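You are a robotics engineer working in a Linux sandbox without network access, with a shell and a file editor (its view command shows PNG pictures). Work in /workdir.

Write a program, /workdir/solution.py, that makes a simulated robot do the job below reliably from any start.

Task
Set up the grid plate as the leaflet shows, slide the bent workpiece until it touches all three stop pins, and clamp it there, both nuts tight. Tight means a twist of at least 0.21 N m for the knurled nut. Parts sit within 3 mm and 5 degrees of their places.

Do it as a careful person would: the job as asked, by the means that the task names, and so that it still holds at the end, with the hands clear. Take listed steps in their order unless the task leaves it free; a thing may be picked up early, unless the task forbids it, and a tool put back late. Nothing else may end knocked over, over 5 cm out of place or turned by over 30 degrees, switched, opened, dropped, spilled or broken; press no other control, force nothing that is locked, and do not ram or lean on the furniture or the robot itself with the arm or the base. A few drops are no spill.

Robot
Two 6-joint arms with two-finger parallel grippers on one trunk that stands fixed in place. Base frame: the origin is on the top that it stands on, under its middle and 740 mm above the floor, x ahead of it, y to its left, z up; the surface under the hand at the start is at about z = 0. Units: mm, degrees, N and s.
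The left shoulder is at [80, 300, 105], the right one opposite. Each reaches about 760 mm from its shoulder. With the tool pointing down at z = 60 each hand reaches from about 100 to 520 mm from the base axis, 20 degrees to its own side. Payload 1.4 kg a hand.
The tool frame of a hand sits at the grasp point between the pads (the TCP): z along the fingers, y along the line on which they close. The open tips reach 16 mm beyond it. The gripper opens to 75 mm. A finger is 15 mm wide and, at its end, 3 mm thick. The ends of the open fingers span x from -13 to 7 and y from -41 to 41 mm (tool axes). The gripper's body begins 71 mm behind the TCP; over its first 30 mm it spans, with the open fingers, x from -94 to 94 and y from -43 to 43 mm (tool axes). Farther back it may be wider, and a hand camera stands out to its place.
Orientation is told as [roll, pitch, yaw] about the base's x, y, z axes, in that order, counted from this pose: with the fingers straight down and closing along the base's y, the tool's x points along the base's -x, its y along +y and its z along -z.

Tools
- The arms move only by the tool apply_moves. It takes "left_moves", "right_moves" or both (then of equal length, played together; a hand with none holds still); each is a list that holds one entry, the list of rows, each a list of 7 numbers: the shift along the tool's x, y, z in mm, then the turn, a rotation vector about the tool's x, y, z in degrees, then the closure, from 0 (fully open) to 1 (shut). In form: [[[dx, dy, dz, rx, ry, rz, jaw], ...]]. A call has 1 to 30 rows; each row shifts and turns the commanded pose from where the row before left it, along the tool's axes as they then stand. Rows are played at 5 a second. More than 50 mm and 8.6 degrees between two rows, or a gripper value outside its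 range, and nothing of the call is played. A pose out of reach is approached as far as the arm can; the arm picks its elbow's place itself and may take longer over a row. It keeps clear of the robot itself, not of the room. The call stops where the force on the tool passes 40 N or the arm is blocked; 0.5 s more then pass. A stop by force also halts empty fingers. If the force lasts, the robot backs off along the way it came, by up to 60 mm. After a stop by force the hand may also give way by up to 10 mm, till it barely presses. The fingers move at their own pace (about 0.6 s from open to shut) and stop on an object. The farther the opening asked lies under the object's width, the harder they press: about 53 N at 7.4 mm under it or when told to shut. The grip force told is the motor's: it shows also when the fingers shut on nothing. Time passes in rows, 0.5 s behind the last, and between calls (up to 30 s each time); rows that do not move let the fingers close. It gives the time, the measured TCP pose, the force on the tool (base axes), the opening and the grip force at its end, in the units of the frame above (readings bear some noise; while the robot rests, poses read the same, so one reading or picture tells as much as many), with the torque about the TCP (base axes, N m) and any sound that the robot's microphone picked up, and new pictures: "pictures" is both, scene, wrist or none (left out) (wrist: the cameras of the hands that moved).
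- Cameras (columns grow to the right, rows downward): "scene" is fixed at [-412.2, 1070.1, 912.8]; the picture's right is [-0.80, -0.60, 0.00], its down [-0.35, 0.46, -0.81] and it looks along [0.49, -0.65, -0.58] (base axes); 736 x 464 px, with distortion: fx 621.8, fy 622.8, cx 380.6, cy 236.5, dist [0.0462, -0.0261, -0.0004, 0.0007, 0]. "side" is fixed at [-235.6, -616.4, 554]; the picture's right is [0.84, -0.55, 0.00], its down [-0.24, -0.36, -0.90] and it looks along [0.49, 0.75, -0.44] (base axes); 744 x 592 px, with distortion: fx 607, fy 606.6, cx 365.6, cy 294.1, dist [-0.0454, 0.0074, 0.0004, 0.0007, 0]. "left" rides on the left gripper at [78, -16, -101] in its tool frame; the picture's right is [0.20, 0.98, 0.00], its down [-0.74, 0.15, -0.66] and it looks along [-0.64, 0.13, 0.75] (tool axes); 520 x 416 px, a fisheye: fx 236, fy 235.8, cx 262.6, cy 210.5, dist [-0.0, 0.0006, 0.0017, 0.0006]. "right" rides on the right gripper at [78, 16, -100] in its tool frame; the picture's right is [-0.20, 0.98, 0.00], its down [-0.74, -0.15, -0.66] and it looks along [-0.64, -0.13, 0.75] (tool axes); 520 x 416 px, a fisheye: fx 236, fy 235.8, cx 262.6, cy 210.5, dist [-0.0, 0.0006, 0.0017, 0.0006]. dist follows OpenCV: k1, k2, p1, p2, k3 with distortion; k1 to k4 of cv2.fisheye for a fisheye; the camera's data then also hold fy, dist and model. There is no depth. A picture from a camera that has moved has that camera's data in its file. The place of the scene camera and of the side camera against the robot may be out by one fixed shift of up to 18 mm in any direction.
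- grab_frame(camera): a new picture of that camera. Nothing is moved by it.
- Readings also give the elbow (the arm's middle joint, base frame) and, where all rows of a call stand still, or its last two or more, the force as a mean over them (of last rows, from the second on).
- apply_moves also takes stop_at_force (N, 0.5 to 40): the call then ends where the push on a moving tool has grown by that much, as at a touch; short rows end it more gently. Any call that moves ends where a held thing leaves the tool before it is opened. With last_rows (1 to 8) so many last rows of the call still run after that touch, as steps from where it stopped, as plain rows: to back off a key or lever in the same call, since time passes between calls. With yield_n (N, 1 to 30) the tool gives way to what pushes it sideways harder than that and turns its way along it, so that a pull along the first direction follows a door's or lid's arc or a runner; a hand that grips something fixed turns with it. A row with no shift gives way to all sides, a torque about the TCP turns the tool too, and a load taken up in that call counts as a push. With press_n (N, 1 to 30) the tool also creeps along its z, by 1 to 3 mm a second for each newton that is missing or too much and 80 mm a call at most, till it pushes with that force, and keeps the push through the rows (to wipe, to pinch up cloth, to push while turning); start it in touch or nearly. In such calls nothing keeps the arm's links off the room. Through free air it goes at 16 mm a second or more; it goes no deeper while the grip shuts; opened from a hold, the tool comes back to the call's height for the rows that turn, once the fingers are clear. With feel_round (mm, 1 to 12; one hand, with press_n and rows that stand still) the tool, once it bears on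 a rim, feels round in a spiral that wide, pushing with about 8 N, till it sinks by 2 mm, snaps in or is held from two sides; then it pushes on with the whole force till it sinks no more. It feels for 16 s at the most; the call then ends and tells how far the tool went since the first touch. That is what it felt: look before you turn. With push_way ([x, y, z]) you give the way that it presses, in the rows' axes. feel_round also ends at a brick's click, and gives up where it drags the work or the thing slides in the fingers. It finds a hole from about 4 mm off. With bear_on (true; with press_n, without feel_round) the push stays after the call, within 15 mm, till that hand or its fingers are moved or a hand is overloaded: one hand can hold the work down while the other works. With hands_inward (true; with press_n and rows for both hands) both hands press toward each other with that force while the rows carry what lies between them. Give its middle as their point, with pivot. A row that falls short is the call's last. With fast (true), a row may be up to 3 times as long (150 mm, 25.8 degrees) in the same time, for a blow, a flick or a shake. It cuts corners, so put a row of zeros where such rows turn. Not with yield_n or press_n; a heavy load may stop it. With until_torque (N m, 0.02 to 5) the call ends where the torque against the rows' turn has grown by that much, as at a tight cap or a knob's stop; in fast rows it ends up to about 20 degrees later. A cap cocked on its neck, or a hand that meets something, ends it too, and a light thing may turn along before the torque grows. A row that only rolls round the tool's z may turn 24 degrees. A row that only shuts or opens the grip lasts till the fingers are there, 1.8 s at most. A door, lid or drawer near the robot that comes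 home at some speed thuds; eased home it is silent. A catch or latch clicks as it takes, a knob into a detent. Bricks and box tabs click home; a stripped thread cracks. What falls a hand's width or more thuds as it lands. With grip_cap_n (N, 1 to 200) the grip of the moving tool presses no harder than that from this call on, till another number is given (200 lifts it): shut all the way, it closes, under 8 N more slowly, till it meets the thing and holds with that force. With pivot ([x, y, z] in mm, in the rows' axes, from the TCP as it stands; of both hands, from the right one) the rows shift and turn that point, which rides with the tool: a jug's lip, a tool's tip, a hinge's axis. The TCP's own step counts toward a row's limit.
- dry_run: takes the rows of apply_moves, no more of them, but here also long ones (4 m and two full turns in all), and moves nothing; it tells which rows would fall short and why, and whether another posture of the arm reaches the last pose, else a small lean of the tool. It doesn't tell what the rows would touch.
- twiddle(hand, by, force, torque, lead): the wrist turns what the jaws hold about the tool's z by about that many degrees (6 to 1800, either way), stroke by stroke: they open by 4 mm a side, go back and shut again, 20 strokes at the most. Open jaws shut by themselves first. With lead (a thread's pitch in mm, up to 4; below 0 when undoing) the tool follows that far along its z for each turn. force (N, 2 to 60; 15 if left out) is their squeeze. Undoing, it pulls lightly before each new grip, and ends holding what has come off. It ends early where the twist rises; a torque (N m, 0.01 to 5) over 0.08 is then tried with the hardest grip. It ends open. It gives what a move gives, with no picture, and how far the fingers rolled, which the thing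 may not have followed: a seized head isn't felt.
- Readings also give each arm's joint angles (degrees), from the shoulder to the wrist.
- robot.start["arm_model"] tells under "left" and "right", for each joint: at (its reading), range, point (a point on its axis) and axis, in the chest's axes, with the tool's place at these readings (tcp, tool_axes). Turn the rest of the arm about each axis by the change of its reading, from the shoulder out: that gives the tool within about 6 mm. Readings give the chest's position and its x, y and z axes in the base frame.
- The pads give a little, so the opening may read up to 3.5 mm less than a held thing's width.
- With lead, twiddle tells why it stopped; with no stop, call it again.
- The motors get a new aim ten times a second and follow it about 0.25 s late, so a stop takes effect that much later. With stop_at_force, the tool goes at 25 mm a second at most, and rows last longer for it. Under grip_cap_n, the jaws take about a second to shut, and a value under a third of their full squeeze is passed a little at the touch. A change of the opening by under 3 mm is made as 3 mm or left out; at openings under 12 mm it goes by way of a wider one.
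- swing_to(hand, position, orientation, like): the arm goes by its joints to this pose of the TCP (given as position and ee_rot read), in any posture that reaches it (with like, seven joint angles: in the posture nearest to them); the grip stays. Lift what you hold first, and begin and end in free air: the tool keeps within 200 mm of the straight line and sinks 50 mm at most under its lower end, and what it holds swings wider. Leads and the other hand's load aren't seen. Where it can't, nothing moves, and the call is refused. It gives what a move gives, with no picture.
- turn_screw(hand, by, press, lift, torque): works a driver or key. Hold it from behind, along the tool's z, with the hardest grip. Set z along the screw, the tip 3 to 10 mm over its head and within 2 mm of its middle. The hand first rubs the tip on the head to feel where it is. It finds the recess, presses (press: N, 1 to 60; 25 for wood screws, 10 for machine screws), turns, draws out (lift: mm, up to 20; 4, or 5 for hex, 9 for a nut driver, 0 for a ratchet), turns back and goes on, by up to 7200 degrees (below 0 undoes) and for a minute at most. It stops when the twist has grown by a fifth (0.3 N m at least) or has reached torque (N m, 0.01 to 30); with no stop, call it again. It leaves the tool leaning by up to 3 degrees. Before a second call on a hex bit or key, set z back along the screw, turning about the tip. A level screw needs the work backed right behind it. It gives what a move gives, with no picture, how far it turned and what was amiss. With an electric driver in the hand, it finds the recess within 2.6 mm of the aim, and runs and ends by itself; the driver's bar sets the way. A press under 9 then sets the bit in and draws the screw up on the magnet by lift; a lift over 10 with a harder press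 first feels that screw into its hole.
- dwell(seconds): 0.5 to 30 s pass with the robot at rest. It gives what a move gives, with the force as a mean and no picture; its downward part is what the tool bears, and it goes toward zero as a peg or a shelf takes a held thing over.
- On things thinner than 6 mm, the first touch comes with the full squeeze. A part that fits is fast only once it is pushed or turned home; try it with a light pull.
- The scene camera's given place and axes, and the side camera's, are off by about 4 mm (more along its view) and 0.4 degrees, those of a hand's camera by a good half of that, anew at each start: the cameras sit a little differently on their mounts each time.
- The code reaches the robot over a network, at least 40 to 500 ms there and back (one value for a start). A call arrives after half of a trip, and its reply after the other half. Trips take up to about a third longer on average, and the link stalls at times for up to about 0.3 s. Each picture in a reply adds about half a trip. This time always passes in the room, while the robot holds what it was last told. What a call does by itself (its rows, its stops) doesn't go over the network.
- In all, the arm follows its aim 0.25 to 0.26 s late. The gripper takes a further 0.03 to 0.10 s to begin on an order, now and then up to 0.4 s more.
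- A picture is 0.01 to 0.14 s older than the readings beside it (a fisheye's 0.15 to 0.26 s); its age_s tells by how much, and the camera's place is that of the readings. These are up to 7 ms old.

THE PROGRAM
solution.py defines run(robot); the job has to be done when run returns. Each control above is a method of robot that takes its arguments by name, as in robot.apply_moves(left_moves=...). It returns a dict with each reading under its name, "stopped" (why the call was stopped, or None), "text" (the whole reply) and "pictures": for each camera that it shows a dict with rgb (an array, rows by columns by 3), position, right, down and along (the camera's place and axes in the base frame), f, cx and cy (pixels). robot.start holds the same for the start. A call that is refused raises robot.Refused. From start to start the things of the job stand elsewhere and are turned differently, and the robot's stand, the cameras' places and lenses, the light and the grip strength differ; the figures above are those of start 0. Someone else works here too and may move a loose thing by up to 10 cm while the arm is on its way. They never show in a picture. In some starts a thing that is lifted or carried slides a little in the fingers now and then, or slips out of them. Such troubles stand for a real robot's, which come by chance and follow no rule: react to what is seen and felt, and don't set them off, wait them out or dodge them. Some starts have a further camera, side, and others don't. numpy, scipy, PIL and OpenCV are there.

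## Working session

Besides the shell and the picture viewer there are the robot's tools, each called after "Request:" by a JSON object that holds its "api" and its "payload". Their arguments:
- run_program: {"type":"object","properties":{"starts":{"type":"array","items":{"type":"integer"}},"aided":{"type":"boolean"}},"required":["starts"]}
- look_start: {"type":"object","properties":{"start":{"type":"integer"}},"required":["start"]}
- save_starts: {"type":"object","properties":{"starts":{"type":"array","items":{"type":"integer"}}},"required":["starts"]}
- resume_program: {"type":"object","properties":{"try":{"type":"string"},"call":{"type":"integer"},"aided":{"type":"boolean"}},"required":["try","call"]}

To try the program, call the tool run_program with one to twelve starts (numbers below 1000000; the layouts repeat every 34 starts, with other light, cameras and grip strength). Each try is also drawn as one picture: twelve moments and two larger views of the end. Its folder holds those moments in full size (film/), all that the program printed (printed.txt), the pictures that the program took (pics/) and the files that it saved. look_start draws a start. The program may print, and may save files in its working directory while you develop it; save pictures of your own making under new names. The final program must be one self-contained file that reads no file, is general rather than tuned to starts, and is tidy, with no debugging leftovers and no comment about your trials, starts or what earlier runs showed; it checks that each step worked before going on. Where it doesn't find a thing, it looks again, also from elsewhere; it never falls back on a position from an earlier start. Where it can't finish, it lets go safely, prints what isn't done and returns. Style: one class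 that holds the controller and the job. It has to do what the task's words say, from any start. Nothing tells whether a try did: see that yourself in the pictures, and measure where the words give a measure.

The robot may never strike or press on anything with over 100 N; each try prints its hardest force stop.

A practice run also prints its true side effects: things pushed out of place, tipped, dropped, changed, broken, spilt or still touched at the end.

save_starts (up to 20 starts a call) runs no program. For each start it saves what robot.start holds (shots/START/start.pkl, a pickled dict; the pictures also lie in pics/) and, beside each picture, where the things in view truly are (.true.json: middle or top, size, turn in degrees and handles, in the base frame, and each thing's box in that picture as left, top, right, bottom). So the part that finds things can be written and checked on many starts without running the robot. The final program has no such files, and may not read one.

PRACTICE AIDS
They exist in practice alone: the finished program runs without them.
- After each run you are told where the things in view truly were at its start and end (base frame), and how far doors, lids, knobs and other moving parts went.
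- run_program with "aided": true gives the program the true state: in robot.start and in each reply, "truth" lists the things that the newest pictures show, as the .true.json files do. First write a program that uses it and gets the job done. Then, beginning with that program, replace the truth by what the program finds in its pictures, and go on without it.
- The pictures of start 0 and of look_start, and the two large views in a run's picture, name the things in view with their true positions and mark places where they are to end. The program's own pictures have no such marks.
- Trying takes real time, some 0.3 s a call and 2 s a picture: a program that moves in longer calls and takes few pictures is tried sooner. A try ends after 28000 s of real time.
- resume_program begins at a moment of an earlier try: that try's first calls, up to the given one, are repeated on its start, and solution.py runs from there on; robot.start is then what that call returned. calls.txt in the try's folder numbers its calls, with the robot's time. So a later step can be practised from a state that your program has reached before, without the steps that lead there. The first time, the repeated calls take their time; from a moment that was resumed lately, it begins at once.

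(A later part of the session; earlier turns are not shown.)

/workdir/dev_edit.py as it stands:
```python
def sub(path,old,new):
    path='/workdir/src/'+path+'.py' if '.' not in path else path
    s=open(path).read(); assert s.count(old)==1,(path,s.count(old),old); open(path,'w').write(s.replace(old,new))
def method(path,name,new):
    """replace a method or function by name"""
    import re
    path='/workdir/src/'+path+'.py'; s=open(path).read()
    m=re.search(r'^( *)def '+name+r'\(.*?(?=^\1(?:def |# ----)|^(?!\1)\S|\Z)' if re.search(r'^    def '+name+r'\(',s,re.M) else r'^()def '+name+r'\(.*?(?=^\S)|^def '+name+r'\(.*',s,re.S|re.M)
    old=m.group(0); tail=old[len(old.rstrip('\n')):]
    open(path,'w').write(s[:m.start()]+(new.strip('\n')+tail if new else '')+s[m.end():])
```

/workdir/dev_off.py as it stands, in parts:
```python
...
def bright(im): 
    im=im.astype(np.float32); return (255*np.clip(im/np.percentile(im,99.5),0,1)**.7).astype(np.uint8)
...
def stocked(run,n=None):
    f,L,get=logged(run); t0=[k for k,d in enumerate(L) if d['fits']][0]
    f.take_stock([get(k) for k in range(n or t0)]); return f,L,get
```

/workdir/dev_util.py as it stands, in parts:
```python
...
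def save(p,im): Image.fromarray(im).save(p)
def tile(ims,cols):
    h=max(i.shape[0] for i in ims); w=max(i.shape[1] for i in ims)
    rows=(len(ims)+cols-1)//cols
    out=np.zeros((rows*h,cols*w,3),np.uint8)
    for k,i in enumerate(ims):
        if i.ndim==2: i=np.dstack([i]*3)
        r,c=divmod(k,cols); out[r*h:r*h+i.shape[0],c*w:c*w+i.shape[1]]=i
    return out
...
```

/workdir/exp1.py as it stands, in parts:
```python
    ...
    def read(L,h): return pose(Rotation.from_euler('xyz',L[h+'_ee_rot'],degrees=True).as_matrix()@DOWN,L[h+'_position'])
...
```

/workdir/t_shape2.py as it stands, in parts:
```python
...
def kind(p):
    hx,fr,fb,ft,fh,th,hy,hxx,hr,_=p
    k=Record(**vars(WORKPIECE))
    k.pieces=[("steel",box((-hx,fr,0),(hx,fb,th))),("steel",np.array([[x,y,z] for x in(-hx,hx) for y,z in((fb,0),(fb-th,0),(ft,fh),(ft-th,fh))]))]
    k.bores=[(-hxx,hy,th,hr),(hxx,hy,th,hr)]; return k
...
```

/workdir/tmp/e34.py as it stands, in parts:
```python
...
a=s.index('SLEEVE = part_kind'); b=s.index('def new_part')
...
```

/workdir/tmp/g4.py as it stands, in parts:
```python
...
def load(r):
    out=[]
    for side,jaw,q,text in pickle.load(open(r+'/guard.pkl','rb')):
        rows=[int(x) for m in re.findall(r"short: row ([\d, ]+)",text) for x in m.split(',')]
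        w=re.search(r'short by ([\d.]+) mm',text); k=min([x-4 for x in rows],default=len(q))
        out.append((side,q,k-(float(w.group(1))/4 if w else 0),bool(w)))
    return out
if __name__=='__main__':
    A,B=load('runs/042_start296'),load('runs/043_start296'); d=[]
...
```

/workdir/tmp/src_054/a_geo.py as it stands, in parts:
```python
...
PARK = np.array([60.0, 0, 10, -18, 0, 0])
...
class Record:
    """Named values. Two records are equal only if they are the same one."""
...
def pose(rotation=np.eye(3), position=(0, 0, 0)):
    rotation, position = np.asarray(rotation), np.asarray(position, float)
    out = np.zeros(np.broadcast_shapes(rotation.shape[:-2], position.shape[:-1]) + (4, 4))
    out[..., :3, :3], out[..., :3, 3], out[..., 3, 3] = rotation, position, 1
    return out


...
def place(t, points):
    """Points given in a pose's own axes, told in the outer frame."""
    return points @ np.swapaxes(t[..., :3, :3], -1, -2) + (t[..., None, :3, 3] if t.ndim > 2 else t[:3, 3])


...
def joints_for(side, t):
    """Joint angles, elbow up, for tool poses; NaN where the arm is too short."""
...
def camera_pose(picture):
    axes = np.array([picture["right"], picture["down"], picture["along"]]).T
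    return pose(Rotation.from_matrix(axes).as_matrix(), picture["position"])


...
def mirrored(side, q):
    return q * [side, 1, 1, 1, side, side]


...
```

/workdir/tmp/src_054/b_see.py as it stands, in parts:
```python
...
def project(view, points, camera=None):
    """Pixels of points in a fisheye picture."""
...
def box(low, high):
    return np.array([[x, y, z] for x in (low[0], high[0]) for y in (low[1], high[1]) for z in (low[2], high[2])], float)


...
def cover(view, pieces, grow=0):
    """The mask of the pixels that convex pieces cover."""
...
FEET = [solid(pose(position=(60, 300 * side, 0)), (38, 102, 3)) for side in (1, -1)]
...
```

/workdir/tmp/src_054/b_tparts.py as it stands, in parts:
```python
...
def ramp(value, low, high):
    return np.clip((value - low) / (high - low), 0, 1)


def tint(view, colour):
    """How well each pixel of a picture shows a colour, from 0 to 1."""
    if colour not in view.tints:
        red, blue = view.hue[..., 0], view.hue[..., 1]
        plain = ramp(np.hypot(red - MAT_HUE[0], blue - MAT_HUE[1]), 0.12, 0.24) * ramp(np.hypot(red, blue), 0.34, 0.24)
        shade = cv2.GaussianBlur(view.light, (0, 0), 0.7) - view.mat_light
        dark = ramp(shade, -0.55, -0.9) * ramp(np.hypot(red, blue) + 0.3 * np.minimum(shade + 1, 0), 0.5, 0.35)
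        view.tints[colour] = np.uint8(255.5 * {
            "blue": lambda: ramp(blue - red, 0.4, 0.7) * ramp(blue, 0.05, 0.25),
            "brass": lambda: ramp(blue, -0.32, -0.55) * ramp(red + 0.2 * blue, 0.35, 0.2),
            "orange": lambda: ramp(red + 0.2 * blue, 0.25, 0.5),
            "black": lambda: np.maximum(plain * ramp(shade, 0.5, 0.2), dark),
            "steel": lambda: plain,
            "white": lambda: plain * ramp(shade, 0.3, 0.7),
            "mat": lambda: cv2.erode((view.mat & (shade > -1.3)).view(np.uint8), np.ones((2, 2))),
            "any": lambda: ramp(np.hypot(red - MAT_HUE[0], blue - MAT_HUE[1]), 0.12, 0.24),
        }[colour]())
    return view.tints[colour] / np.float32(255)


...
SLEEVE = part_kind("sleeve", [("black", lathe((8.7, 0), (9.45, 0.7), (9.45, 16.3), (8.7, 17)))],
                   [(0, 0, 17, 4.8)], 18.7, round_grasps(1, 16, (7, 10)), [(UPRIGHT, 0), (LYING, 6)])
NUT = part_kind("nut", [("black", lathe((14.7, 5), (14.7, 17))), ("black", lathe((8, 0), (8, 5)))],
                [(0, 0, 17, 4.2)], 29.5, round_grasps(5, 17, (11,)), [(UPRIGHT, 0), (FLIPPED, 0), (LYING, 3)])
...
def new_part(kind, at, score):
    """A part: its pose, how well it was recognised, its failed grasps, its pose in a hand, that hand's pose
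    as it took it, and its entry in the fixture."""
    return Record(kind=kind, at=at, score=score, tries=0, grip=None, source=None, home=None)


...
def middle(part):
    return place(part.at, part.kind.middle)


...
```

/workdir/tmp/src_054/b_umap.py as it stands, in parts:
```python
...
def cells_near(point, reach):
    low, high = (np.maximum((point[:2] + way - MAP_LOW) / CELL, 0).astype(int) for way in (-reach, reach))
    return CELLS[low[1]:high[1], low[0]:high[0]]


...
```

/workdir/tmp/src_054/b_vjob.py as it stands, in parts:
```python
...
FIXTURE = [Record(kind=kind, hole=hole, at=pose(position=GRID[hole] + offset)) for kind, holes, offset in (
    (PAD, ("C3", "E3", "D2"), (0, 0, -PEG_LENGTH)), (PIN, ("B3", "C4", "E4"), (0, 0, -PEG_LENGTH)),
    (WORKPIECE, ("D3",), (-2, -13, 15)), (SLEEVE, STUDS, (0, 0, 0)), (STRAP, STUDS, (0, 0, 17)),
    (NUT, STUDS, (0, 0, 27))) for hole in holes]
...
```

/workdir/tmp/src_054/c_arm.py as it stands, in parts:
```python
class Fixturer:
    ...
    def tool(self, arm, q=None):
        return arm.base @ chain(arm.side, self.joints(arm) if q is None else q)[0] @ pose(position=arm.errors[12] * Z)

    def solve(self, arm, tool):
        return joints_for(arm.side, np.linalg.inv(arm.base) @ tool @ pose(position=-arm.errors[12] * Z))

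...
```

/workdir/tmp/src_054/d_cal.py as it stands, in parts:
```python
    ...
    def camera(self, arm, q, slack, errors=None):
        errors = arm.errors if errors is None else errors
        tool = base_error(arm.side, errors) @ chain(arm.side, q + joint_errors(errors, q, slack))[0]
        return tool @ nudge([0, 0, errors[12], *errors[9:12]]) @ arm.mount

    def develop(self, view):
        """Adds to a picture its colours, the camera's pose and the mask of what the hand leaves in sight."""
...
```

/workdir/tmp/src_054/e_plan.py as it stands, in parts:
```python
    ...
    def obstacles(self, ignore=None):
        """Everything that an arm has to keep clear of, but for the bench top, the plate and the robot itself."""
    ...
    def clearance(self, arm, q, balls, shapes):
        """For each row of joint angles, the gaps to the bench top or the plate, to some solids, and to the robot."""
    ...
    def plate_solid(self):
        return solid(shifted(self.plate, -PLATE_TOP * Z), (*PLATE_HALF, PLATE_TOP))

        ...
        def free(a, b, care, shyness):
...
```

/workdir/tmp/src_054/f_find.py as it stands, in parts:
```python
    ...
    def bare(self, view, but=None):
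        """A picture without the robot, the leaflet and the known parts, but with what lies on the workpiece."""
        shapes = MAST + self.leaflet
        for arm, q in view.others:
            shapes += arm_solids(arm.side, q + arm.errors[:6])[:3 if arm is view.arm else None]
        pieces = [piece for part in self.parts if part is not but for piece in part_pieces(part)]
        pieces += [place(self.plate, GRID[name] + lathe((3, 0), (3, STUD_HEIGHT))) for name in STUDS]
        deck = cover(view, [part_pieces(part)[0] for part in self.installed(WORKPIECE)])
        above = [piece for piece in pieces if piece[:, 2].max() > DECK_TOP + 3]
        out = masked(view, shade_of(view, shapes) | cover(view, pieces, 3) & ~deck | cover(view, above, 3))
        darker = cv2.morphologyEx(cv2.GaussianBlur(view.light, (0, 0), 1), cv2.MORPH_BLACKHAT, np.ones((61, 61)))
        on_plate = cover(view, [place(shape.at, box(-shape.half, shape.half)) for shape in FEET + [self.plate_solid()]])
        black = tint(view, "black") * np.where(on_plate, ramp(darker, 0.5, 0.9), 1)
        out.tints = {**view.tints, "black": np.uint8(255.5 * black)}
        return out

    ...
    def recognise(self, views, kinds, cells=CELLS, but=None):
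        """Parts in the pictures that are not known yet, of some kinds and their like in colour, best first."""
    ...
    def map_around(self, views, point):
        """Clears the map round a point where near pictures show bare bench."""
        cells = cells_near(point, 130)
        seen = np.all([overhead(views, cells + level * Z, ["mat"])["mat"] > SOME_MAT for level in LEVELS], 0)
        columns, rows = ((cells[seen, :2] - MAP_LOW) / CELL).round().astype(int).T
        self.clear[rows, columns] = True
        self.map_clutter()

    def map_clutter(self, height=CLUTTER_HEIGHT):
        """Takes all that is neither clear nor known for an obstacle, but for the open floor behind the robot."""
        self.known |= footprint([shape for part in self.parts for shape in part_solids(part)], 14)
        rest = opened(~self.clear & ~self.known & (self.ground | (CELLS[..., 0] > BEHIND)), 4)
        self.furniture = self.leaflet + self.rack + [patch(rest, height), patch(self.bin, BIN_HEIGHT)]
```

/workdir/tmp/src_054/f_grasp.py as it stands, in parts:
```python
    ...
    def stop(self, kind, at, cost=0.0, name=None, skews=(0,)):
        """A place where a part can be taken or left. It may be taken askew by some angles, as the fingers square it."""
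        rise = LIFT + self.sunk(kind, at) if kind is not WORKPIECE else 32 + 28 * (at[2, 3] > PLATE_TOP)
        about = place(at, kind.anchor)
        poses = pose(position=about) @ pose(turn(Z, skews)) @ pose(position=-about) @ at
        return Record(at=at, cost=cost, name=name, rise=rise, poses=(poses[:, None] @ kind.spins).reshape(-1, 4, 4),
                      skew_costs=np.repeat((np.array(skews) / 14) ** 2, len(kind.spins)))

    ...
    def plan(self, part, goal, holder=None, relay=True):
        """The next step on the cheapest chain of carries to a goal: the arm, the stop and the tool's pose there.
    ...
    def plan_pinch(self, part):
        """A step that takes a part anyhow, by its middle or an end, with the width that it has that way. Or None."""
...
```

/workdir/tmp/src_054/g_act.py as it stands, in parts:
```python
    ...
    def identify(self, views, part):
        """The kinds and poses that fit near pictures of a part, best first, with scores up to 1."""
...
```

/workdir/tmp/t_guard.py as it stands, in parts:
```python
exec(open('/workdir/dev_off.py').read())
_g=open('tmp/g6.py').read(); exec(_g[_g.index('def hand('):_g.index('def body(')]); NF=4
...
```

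View /workdir/tmp/a.png

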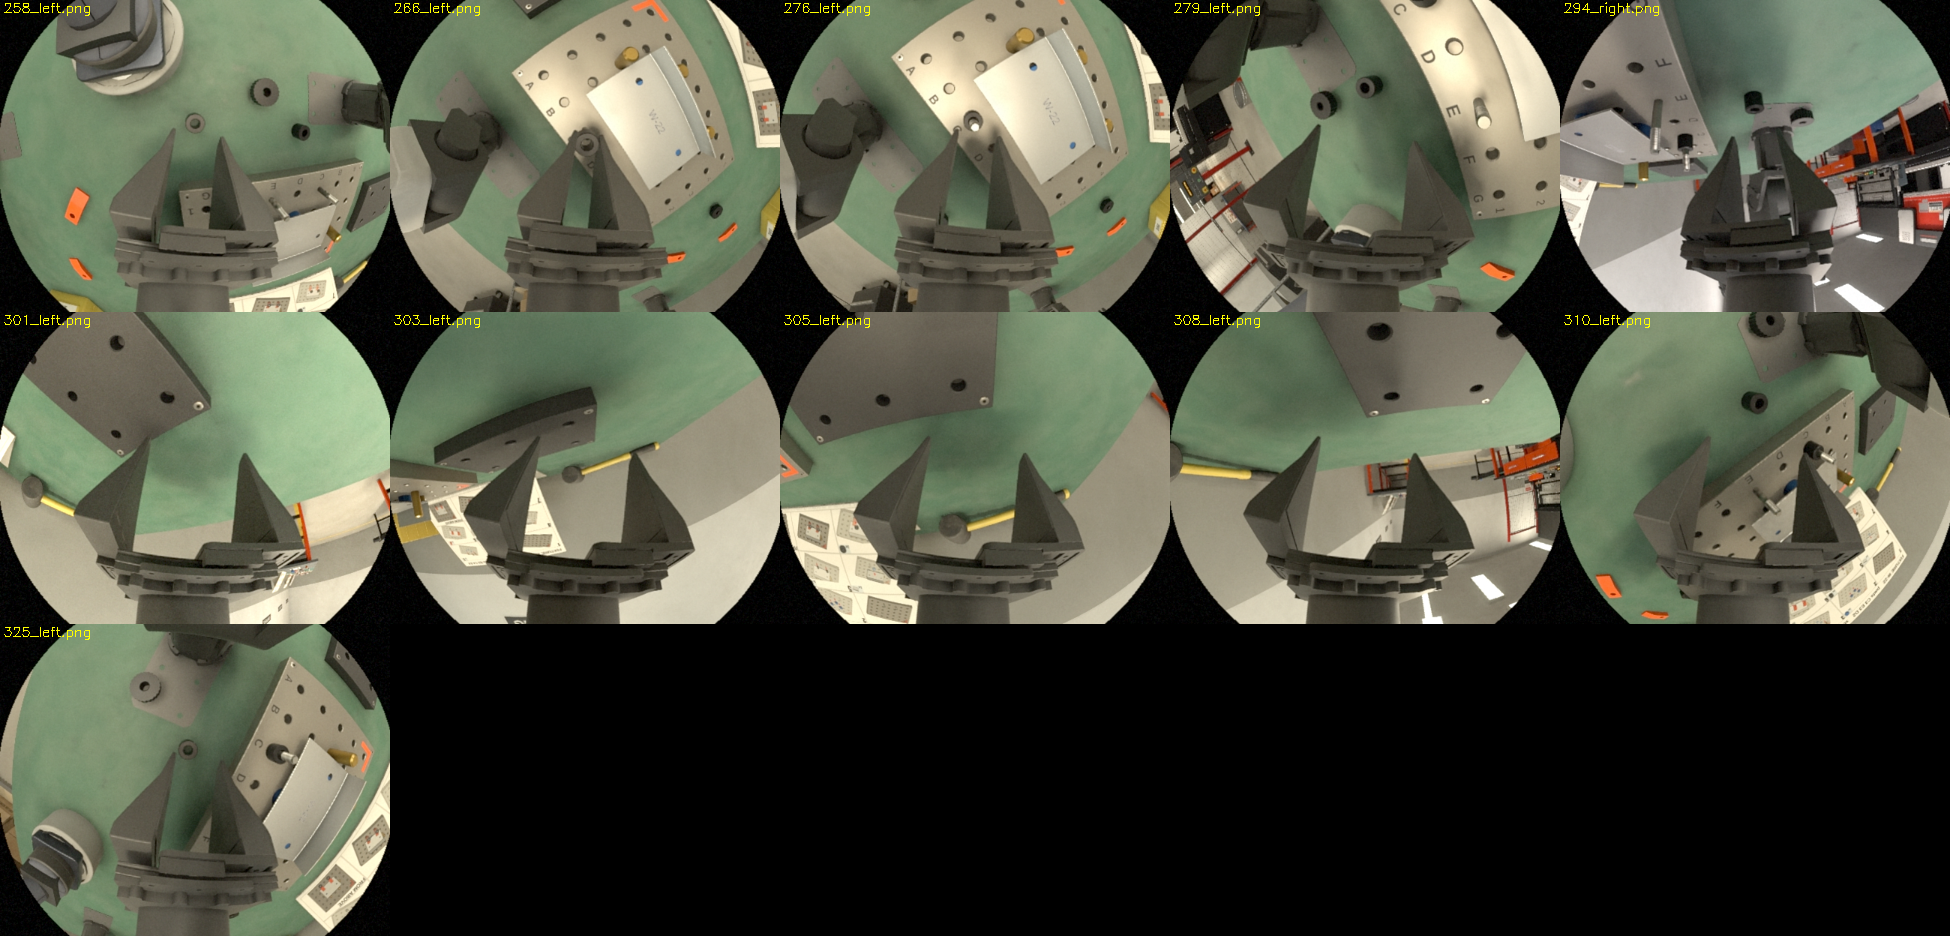

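```bash
cd /workdir; grep -E "nut|FAIL|PINCH|ASIDE|DROP" runs/056_start7004/log.txt | grep -v "fit v" | sed 's/  */ /g' | cut -c1-170 | head -30; cat > tmp/t_foot.py <<'EOF'
exec(open('/workdir/dev_off.py').read())
f,L,get=stocked('056_start7004')
A={a.name:a for a in f.arms}
def pic(n):
    j=glob.glob(f'runs/055_start7004/pics/{n}_*.json')[0]; d=json.load(open(j)); arm=A['left' if 'left' in j else 'right']
    q=joints_for(arm.side,camera_pose(d)@np.linalg.inv(arm.given_mount))
    v=Record(arm=arm,rgb=cv2.imread(j[:-4]+'png')[...,::-1].copy(),q=q,slack=0.,width=75.,lens=(d['f'],d['fy'],d['cx'],d['cy'],*d['dist']),others=[(a,q if a is arm else mirrored(a.side,PARK)) for a in f.arms]); v.n=n
    return f.develop(v)
f.parts=[]
def desc(g): return f"{g.kind.name} {g.score:.2f} {middle(g).round()} t{np.degrees(np.arccos(np.clip(g.at[2,2],-1,1))):.0f}"
if __name__=='__main__':
    ns=[int(p.split('/')[-1][:3]) for p in sorted(glob.glob('runs/055_start7004/pics/*.png'))]; ns=[n for n in ns if 425<n<540]; ims=[]
    for n in ns:
        v=pic(n); P=np.array([34,222,9.]); px=project(v,P[None])[0]; d=np.linalg.norm(P-v.camera[:3,3])
        if not(0<px[0]<520 and 0<px[1]<416 and v.free[int(px[1]),int(px[0])]): continue
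        r=f.recognise([v],[NUT],cells_near(P,60)); print(n,v.arm.name,round(d),[desc(g) for g in r])
        b=f.bare(v); t=tint(b,'black'); im=np.hstack([bright(v.rgb),np.dstack([t*255,t*255,255*~b.free*.5]).astype(np.uint8)]); h=9000/d; k=60/h
        cs=[cv2.warpAffine(im[:,o:o+520],np.array([[k,0,60-k*px[0]],[0,k,60-k*px[1]]]),(120,120)) for o in (0,520)]
        im=cv2.resize(np.hstack(cs),None,fx=1.5,fy=1.5); cv2.putText(im,str(n),(3,12),0,.45,(255,255,0)); ims.append(im)
    save('/workdir/tmp/a.png',tile(ims,5))
EOF
PYTHONPATH=.:$PYTHONPATH python tmp/t_foot.py
```

```text
131s #48 recognise [0, 1, 2, 3, 4, 5, 6, 7, 8, 9, 10, 11, 12, 13, 14, 15, 16, 17, 18, 19] workpiece 0.87 [391.1 -67.1 1. ] t0 y-90 | pad 0.79 [389.6 278. 21.5] t0 y0 | pa
358s #170 SEAT FAILED pad 10 lean 58 (0.4,-0.6>-2.9) (-2.0,-0.1>-1.5) (-0.1,-1.2>-4.9) (2.5,2.1>-1.4) (-3.9,-0.6>-1.1) (3.8,-1.0>-1.0) (-1.7,2.2>-1.3) (-2.6,-2.3>-0.8) (5
358s #170 PUT FAILED D2 grip [19.3 -0.6 24.5]
409s #212 SEAT FAILED pad 10 lean 59 (0.1,-0.2>-3.0) (-1.1,1.0>-2.8) (0.5,-1.7>-2.4) (1.4,1.4>-1.1) (-3.9,0.3>-3.7) (3.4,-0.9>-1.1) (-0.8,2.7>-1.0) (-2.8,-2.6>-3.0) (5.0,
409s #212 PUT FAILED D2 grip [19.8 -0. 23.9]
726s #392 INSPECT FAILED sleeve 0.23 [226.5 552.7 9.4] t90 y90
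922s #501 identify [87] nut 0.86 [ 52.9 127.6 11. ] t0 y0 | nut 0.69 [ 52.7 127.7 14.7] t90 y-179 0.2cpu
925s #504 plan nut left cost 8.1 stop None [ 52.9 127.5 0. ] axis [-0. 0. 1.] toolz [ 0. -0. -1.] q [-78. -9. 46. -37. -1. 33.] skew 0 barred [4, 9] 0.2cpu
933s #511 plan nut held left cost 1.9 stop C1 [176.4 219.3 49. ] axis [0. 0. 1.] toolz [-0. -0. -1.] q [-19. -17. 42. -23. -1. 49.] skew 0 barred [4, 9] 0.1cpu
943s #517 SEAT nut 1 lean 3 (-0.3,0.1>-6.9)
946s #520 sits nut
946s #520 === installed nut C1
956s #523 identify [91] nut 0.87 [300.8 -59.6 11. ] t0 y0 | nut 0.66 [299.7 -63.1 14.7] t90 y-103 0.2cpu
956s #523 plan nut left cost 8.1 stop None [300.7 -59.6 0. ] axis [0. 0. 1.] toolz [-0. -0. -1.] q [-49. 41. -17. -23. -1. 94.] skew 0 barred [4, 9] 0.2cpu
975s #531 plan nut held left cost 1.3 stop E1 [176.5 139.3 49. ] axis [0. 0. 1.] toolz [-0. -0. -1.] q [-42. -4. 31. -26. -1. 42.] skew 0 barred [4, 9] 0.0cpu
986s #540 SEAT nut 1 lean 1 (0.1,-0.1>-6.6)
989s #543 sits nut
989s #543 === installed nut E1
1217s #629 sits nut
1409s #685 sits nut
1426s #701 sits nut
426 left 236 ['sleeve 0.23 [ 23. 226.   9.] t90', 'sleeve 0.17 [ 39. 215.   9.] t90']
433 left 245 ['sleeve 0.28 [ 23. 227.   9.] t90', 'sleeve 0.16 [ 39. 215.   9.] t90']
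435 left 164 []
444 left 446 ['sleeve 0.52 [ 38. 211.   9.] t90']
451 left 216 ['sleeve 0.28 [ 23. 222.   9.] t90']
458 left 236 ['sleeve 0.29 [ 23. 223.   9.] t90']
460 left 240 []
463 left 239 []
465 left 221 []
467 left 459 ['nut 0.43 [ 39. 217.  15.] t90']
471 left 486 ['sleeve 0.54 [ 35. 220.   9.] t90']
476 left 507 []
482 right 630 ['nut 0.34 [ 37. 213.  15.] t90']
488 right 804 ['sleeve 0.24 [ 36. 214.   9.] t90']
498 left 196 []
505 left 340 ['sleeve 0.26 [ 28. 221.   8.] t0']
508 left 200 []
516 right 295 ['sleeve 0.28 [ 21. 219.   9.] t90']
521 left 201 []
524 left 534 ['sleeve 0.36 [ 32. 217.   8.] t0']
532 left 420 []
534 left 486 ['nut 0.60 [ 30. 222.   6.] t180']
536 left 443 ['nut 0.51 [ 31. 220.   6.] t180']
```

View /workdir/tmp/a.png

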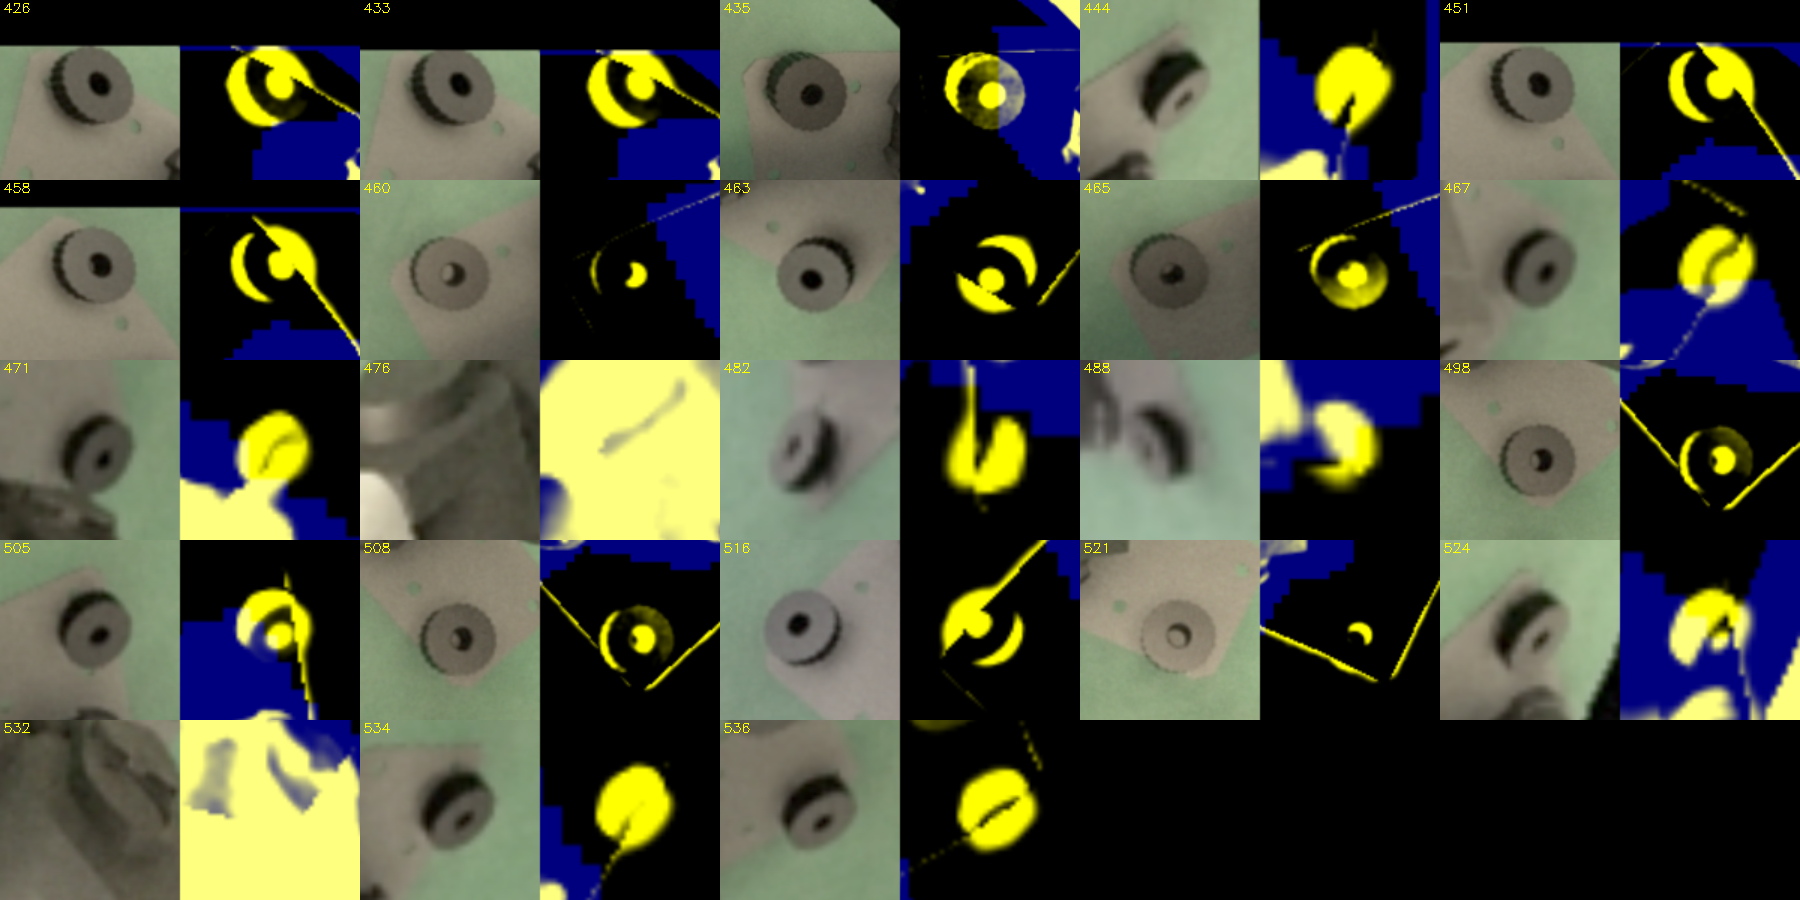

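```bash
cd /workdir && cat > tmp/t_foot2.py <<'EOF'
exec(open('/workdir/tmp/t_foot.py').read().split("if __name__")[0])
f.barred=lambda *a,**k: False
f.map_around([pic(n) for n in (505,508,516)],np.array([34,222,9.]))
p=new_part(NUT,pose(position=(34,222,0)),1); f.parts=[p]; f.map_clutter()
goal=f.stop(NUT,f.plate@FIXTURE[-1].at,name='E1')
for s in (f.plan(p,goal),f.plan_pinch(p)):
    print(s and (s.arm.name,round(s.cost,1),s.tool[:3,2],f.solve(s.arm,s.tool).round(),f.clearance(s.arm,f.solve(s.arm,s.tool)[None],NUT.hand,f.obstacles(p)).T))
for pair in ((426,505),(451,516),(463,498),(505,516),(458,521),(435,460)):
    for kind in (NUT,SLEEVE):
        p.kind=kind; p.at=pose(position=(36,219,0)); print(pair,kind.name,[desc(g) for g in f.identify([pic(n) for n in pair],p)])
EOF
PYTHONPATH=.:$PYTHONPATH python tmp/t_foot2.py; grep -n "tints\|tint(" src/*.py | cut -c1-150
```

```text
('right', np.float64(15.5), array([ 0.16,  0.59, -0.79]), array([ 96.,  36.,  -4., -67., -12., -17.]), array([[ 4.08, 97.83,  8.64]]))
('right', np.float64(4.3), array([ 0.11,  0.61, -0.79]), array([ 95.,  34.,  -0., -70.,  -9., -13.]), array([[ 5.47, 96.78, 14.29]]))
(426, 505) nut ['nut 0.54 [ 33. 221.  11.] t0', 'nut 0.39 [ 34. 217.  15.] t90']
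(426, 505) sleeve ['nut 0.54 [ 33. 221.  11.] t0', 'nut 0.41 [ 33. 217.  15.] t90']
(451, 516) nut ['nut 0.30 [ 29. 221.   8.] t89']
(451, 516) sleeve []
(463, 498) nut []
(463, 498) sleeve []
(505, 516) nut ['nut 0.54 [ 33. 220.  11.] t0', 'sleeve 0.19 [ 25. 223.   9.] t0']
(505, 516) sleeve []
(458, 521) nut []
(458, 521) sleeve []
(435, 460) nut []
(435, 460) sleeve []
src/b_tparts.py:12:def tint(view, colour):
src/b_tparts.py:14:    if colour not in view.tints:
src/b_tparts.py:19:        view.tints[colour] = np.uint8(255.5 * {
src/b_tparts.py:29:    return view.tints[colour] / np.float32(255)
src/b_tparts.py:262:        own = unit((colours ** 3.6 * sample(tint(view, colour), line)[..., None] ** 4).sum((0, 1)))
src/b_tparts.py:267:        match = sample(tint(view, colour), line)
src/b_umap.py:57:        total += seen * np.array([sample(tint(view, colour), pixels) for colour in colours])
src/b_umap.py:128:        layers = np.array([seen * sample(tint(view, colour), pixels) for colour in (kind.colour, "any")] + [seen])
src/d_cal.py:17:        view.tints, view.camera = {}, nudge([0, 0, 0, *arm.errors[9:12]]) @ arm.mount
src/f_find.py:19:        black = tint(view, "black") * np.where(on_plate, ramp(darker, 0.5, 0.9), 1)
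src/f_find.py:20:        out.tints = {**view.tints, "black": np.uint8(255.5 * black)}
src/f_find.py:103:                if max(sample(view.free * tint(view, colour), project(view, point[None]))[0] for view in left) <= 0.2:
```

```bash
cd /workdir && cat > tmp/e41.py <<'EOF'
from dev_edit import *
sub('b_tparts','''def tint(view, colour):''','''def off_the_feet(view, shade, plain):
    """How surely each pixel shows something else than the arms' grey feet. What lies on them is a little darker."""
    feet = cover(view, [place(foot.at, box(-foot.half, foot.half)) for foot in FEET], 2)
    level = -np.inf
    for _ in range(3):
        weight = plain * (feet & view.free & (shade > level - 0.05))
        level = cv2.blur(shade * weight, (61, 61)) / (cv2.blur(weight, (61, 61)) + 1e-3)
    return np.where(feet, ramp(level - shade, 0.06, 0.18), 1)


def tint(view, colour):''')
sub('b_tparts','''np.maximum(plain * ramp(shade, 0.5, 0.2), dark),''','''np.maximum(plain * ramp(shade, 0.5, 0.2), dark) * off_the_feet(view, shade, plain),''')
sub('f_find','''        on_plate = cover(view, [place(shape.at, box(-shape.half, shape.half)) for shape in FEET + [self.plate_solid()]])
''','''        on_plate = cover(view, [place(shape.at, box(-shape.half, shape.half)) for shape in [self.plate_solid()]])
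''')
EOF
PYTHONPATH=. python tmp/e41.py && PYTHONPATH=.:$PYTHONPATH python tmp/t_foot.py && PYTHONPATH=.:$PYTHONPATH python tmp/t_foot2.py | tail -12
```

```text
426 left 236 ['nut 0.75 [ 36. 219.  11.] t0']
433 left 245 ['nut 0.74 [ 36. 220.  11.] t0']
435 left 164 ['nut 0.64 [ 35. 219.   6.] t180', 'sleeve 0.21 [ 70. 206.   9.] t90']
444 left 446 ['sleeve 0.54 [ 43. 206.   9.] t90']
451 left 216 ['nut 0.71 [ 36. 219.  11.] t0']
458 left 236 ['nut 0.70 [ 35. 220.  11.] t0']
460 left 240 ['nut 0.73 [ 36. 222.   6.] t180', 'nut 0.45 [ 73. 225.  15.] t90', 'sleeve 0.30 [ 78. 207.   8.] t0']
463 left 239 ['nut 0.67 [ 37. 219.  11.] t0']
465 left 221 ['nut 0.77 [ 33. 221.  11.] t0']
467 left 459 ['nut 0.61 [ 43. 218.  15.] t90']
471 left 486 ['nut 0.69 [ 40. 223.  11.] t0']
476 left 507 []
482 right 630 ['nut 0.51 [ 37. 218.   6.] t180']
488 right 804 ['sleeve 0.31 [ 38. 211.   9.] t90']
498 left 196 ['nut 0.75 [ 33. 217.  11.] t0']
505 left 340 ['nut 0.59 [ 33. 215.  15.] t90']
508 left 200 ['nut 0.75 [ 33. 218.  11.] t0']
516 right 295 ['nut 0.65 [ 34. 221.  11.] t0']
521 left 201 ['nut 0.59 [ 34. 218.  15.] t90']
524 left 534 ['sleeve 0.39 [ 33. 215.   8.] t0']
532 left 420 []
534 left 486 ['nut 0.68 [ 38. 218.  11.] t0']
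536 left 443 ['nut 0.64 [ 36. 219.  11.] t0', 'sleeve 0.35 [101. 220.   9.] t90']
(426, 505) nut ['nut 0.80 [ 33. 221.  11.] t0', 'nut 0.62 [ 36. 219.  15.] t90']
(426, 505) sleeve ['nut 0.80 [ 33. 221.  11.] t0', 'nut 0.64 [ 36. 219.  15.] t90']
(451, 516) nut ['nut 0.80 [ 33. 220.  11.] t0', 'nut 0.62 [ 32. 220.  15.] t90']
(451, 516) sleeve ['nut 0.80 [ 33. 220.  11.] t0', 'nut 0.62 [ 32. 220.  15.] t90']
(463, 498) nut ['nut 0.85 [ 35. 219.  11.] t0', 'nut 0.61 [ 35. 219.  15.] t90']
(463, 498) sleeve ['nut 0.85 [ 35. 219.  11.] t0', 'nut 0.62 [ 35. 219.  15.] t90']
(505, 516) nut ['nut 0.84 [ 33. 220.  11.] t0', 'nut 0.66 [ 35. 217.  15.] t90']
(505, 516) sleeve ['nut 0.84 [ 33. 220.  11.] t0', 'nut 0.59 [ 35. 217.  15.] t90']
(458, 521) nut ['nut 0.83 [ 32. 221.  11.] t0', 'nut 0.58 [ 40. 219.  15.] t90']
(458, 521) sleeve ['nut 0.83 [ 32. 221.  11.] t0', 'nut 0.56 [ 32. 220.  15.] t90']
(435, 460) nut ['nut 0.87 [ 33. 219.  11.] t0', 'nut 0.61 [ 33. 219.  15.] t90']
(435, 460) sleeve ['nut 0.87 [ 33. 219.  11.] t0', 'nut 0.59 [ 32. 216.  15.] t90']
```

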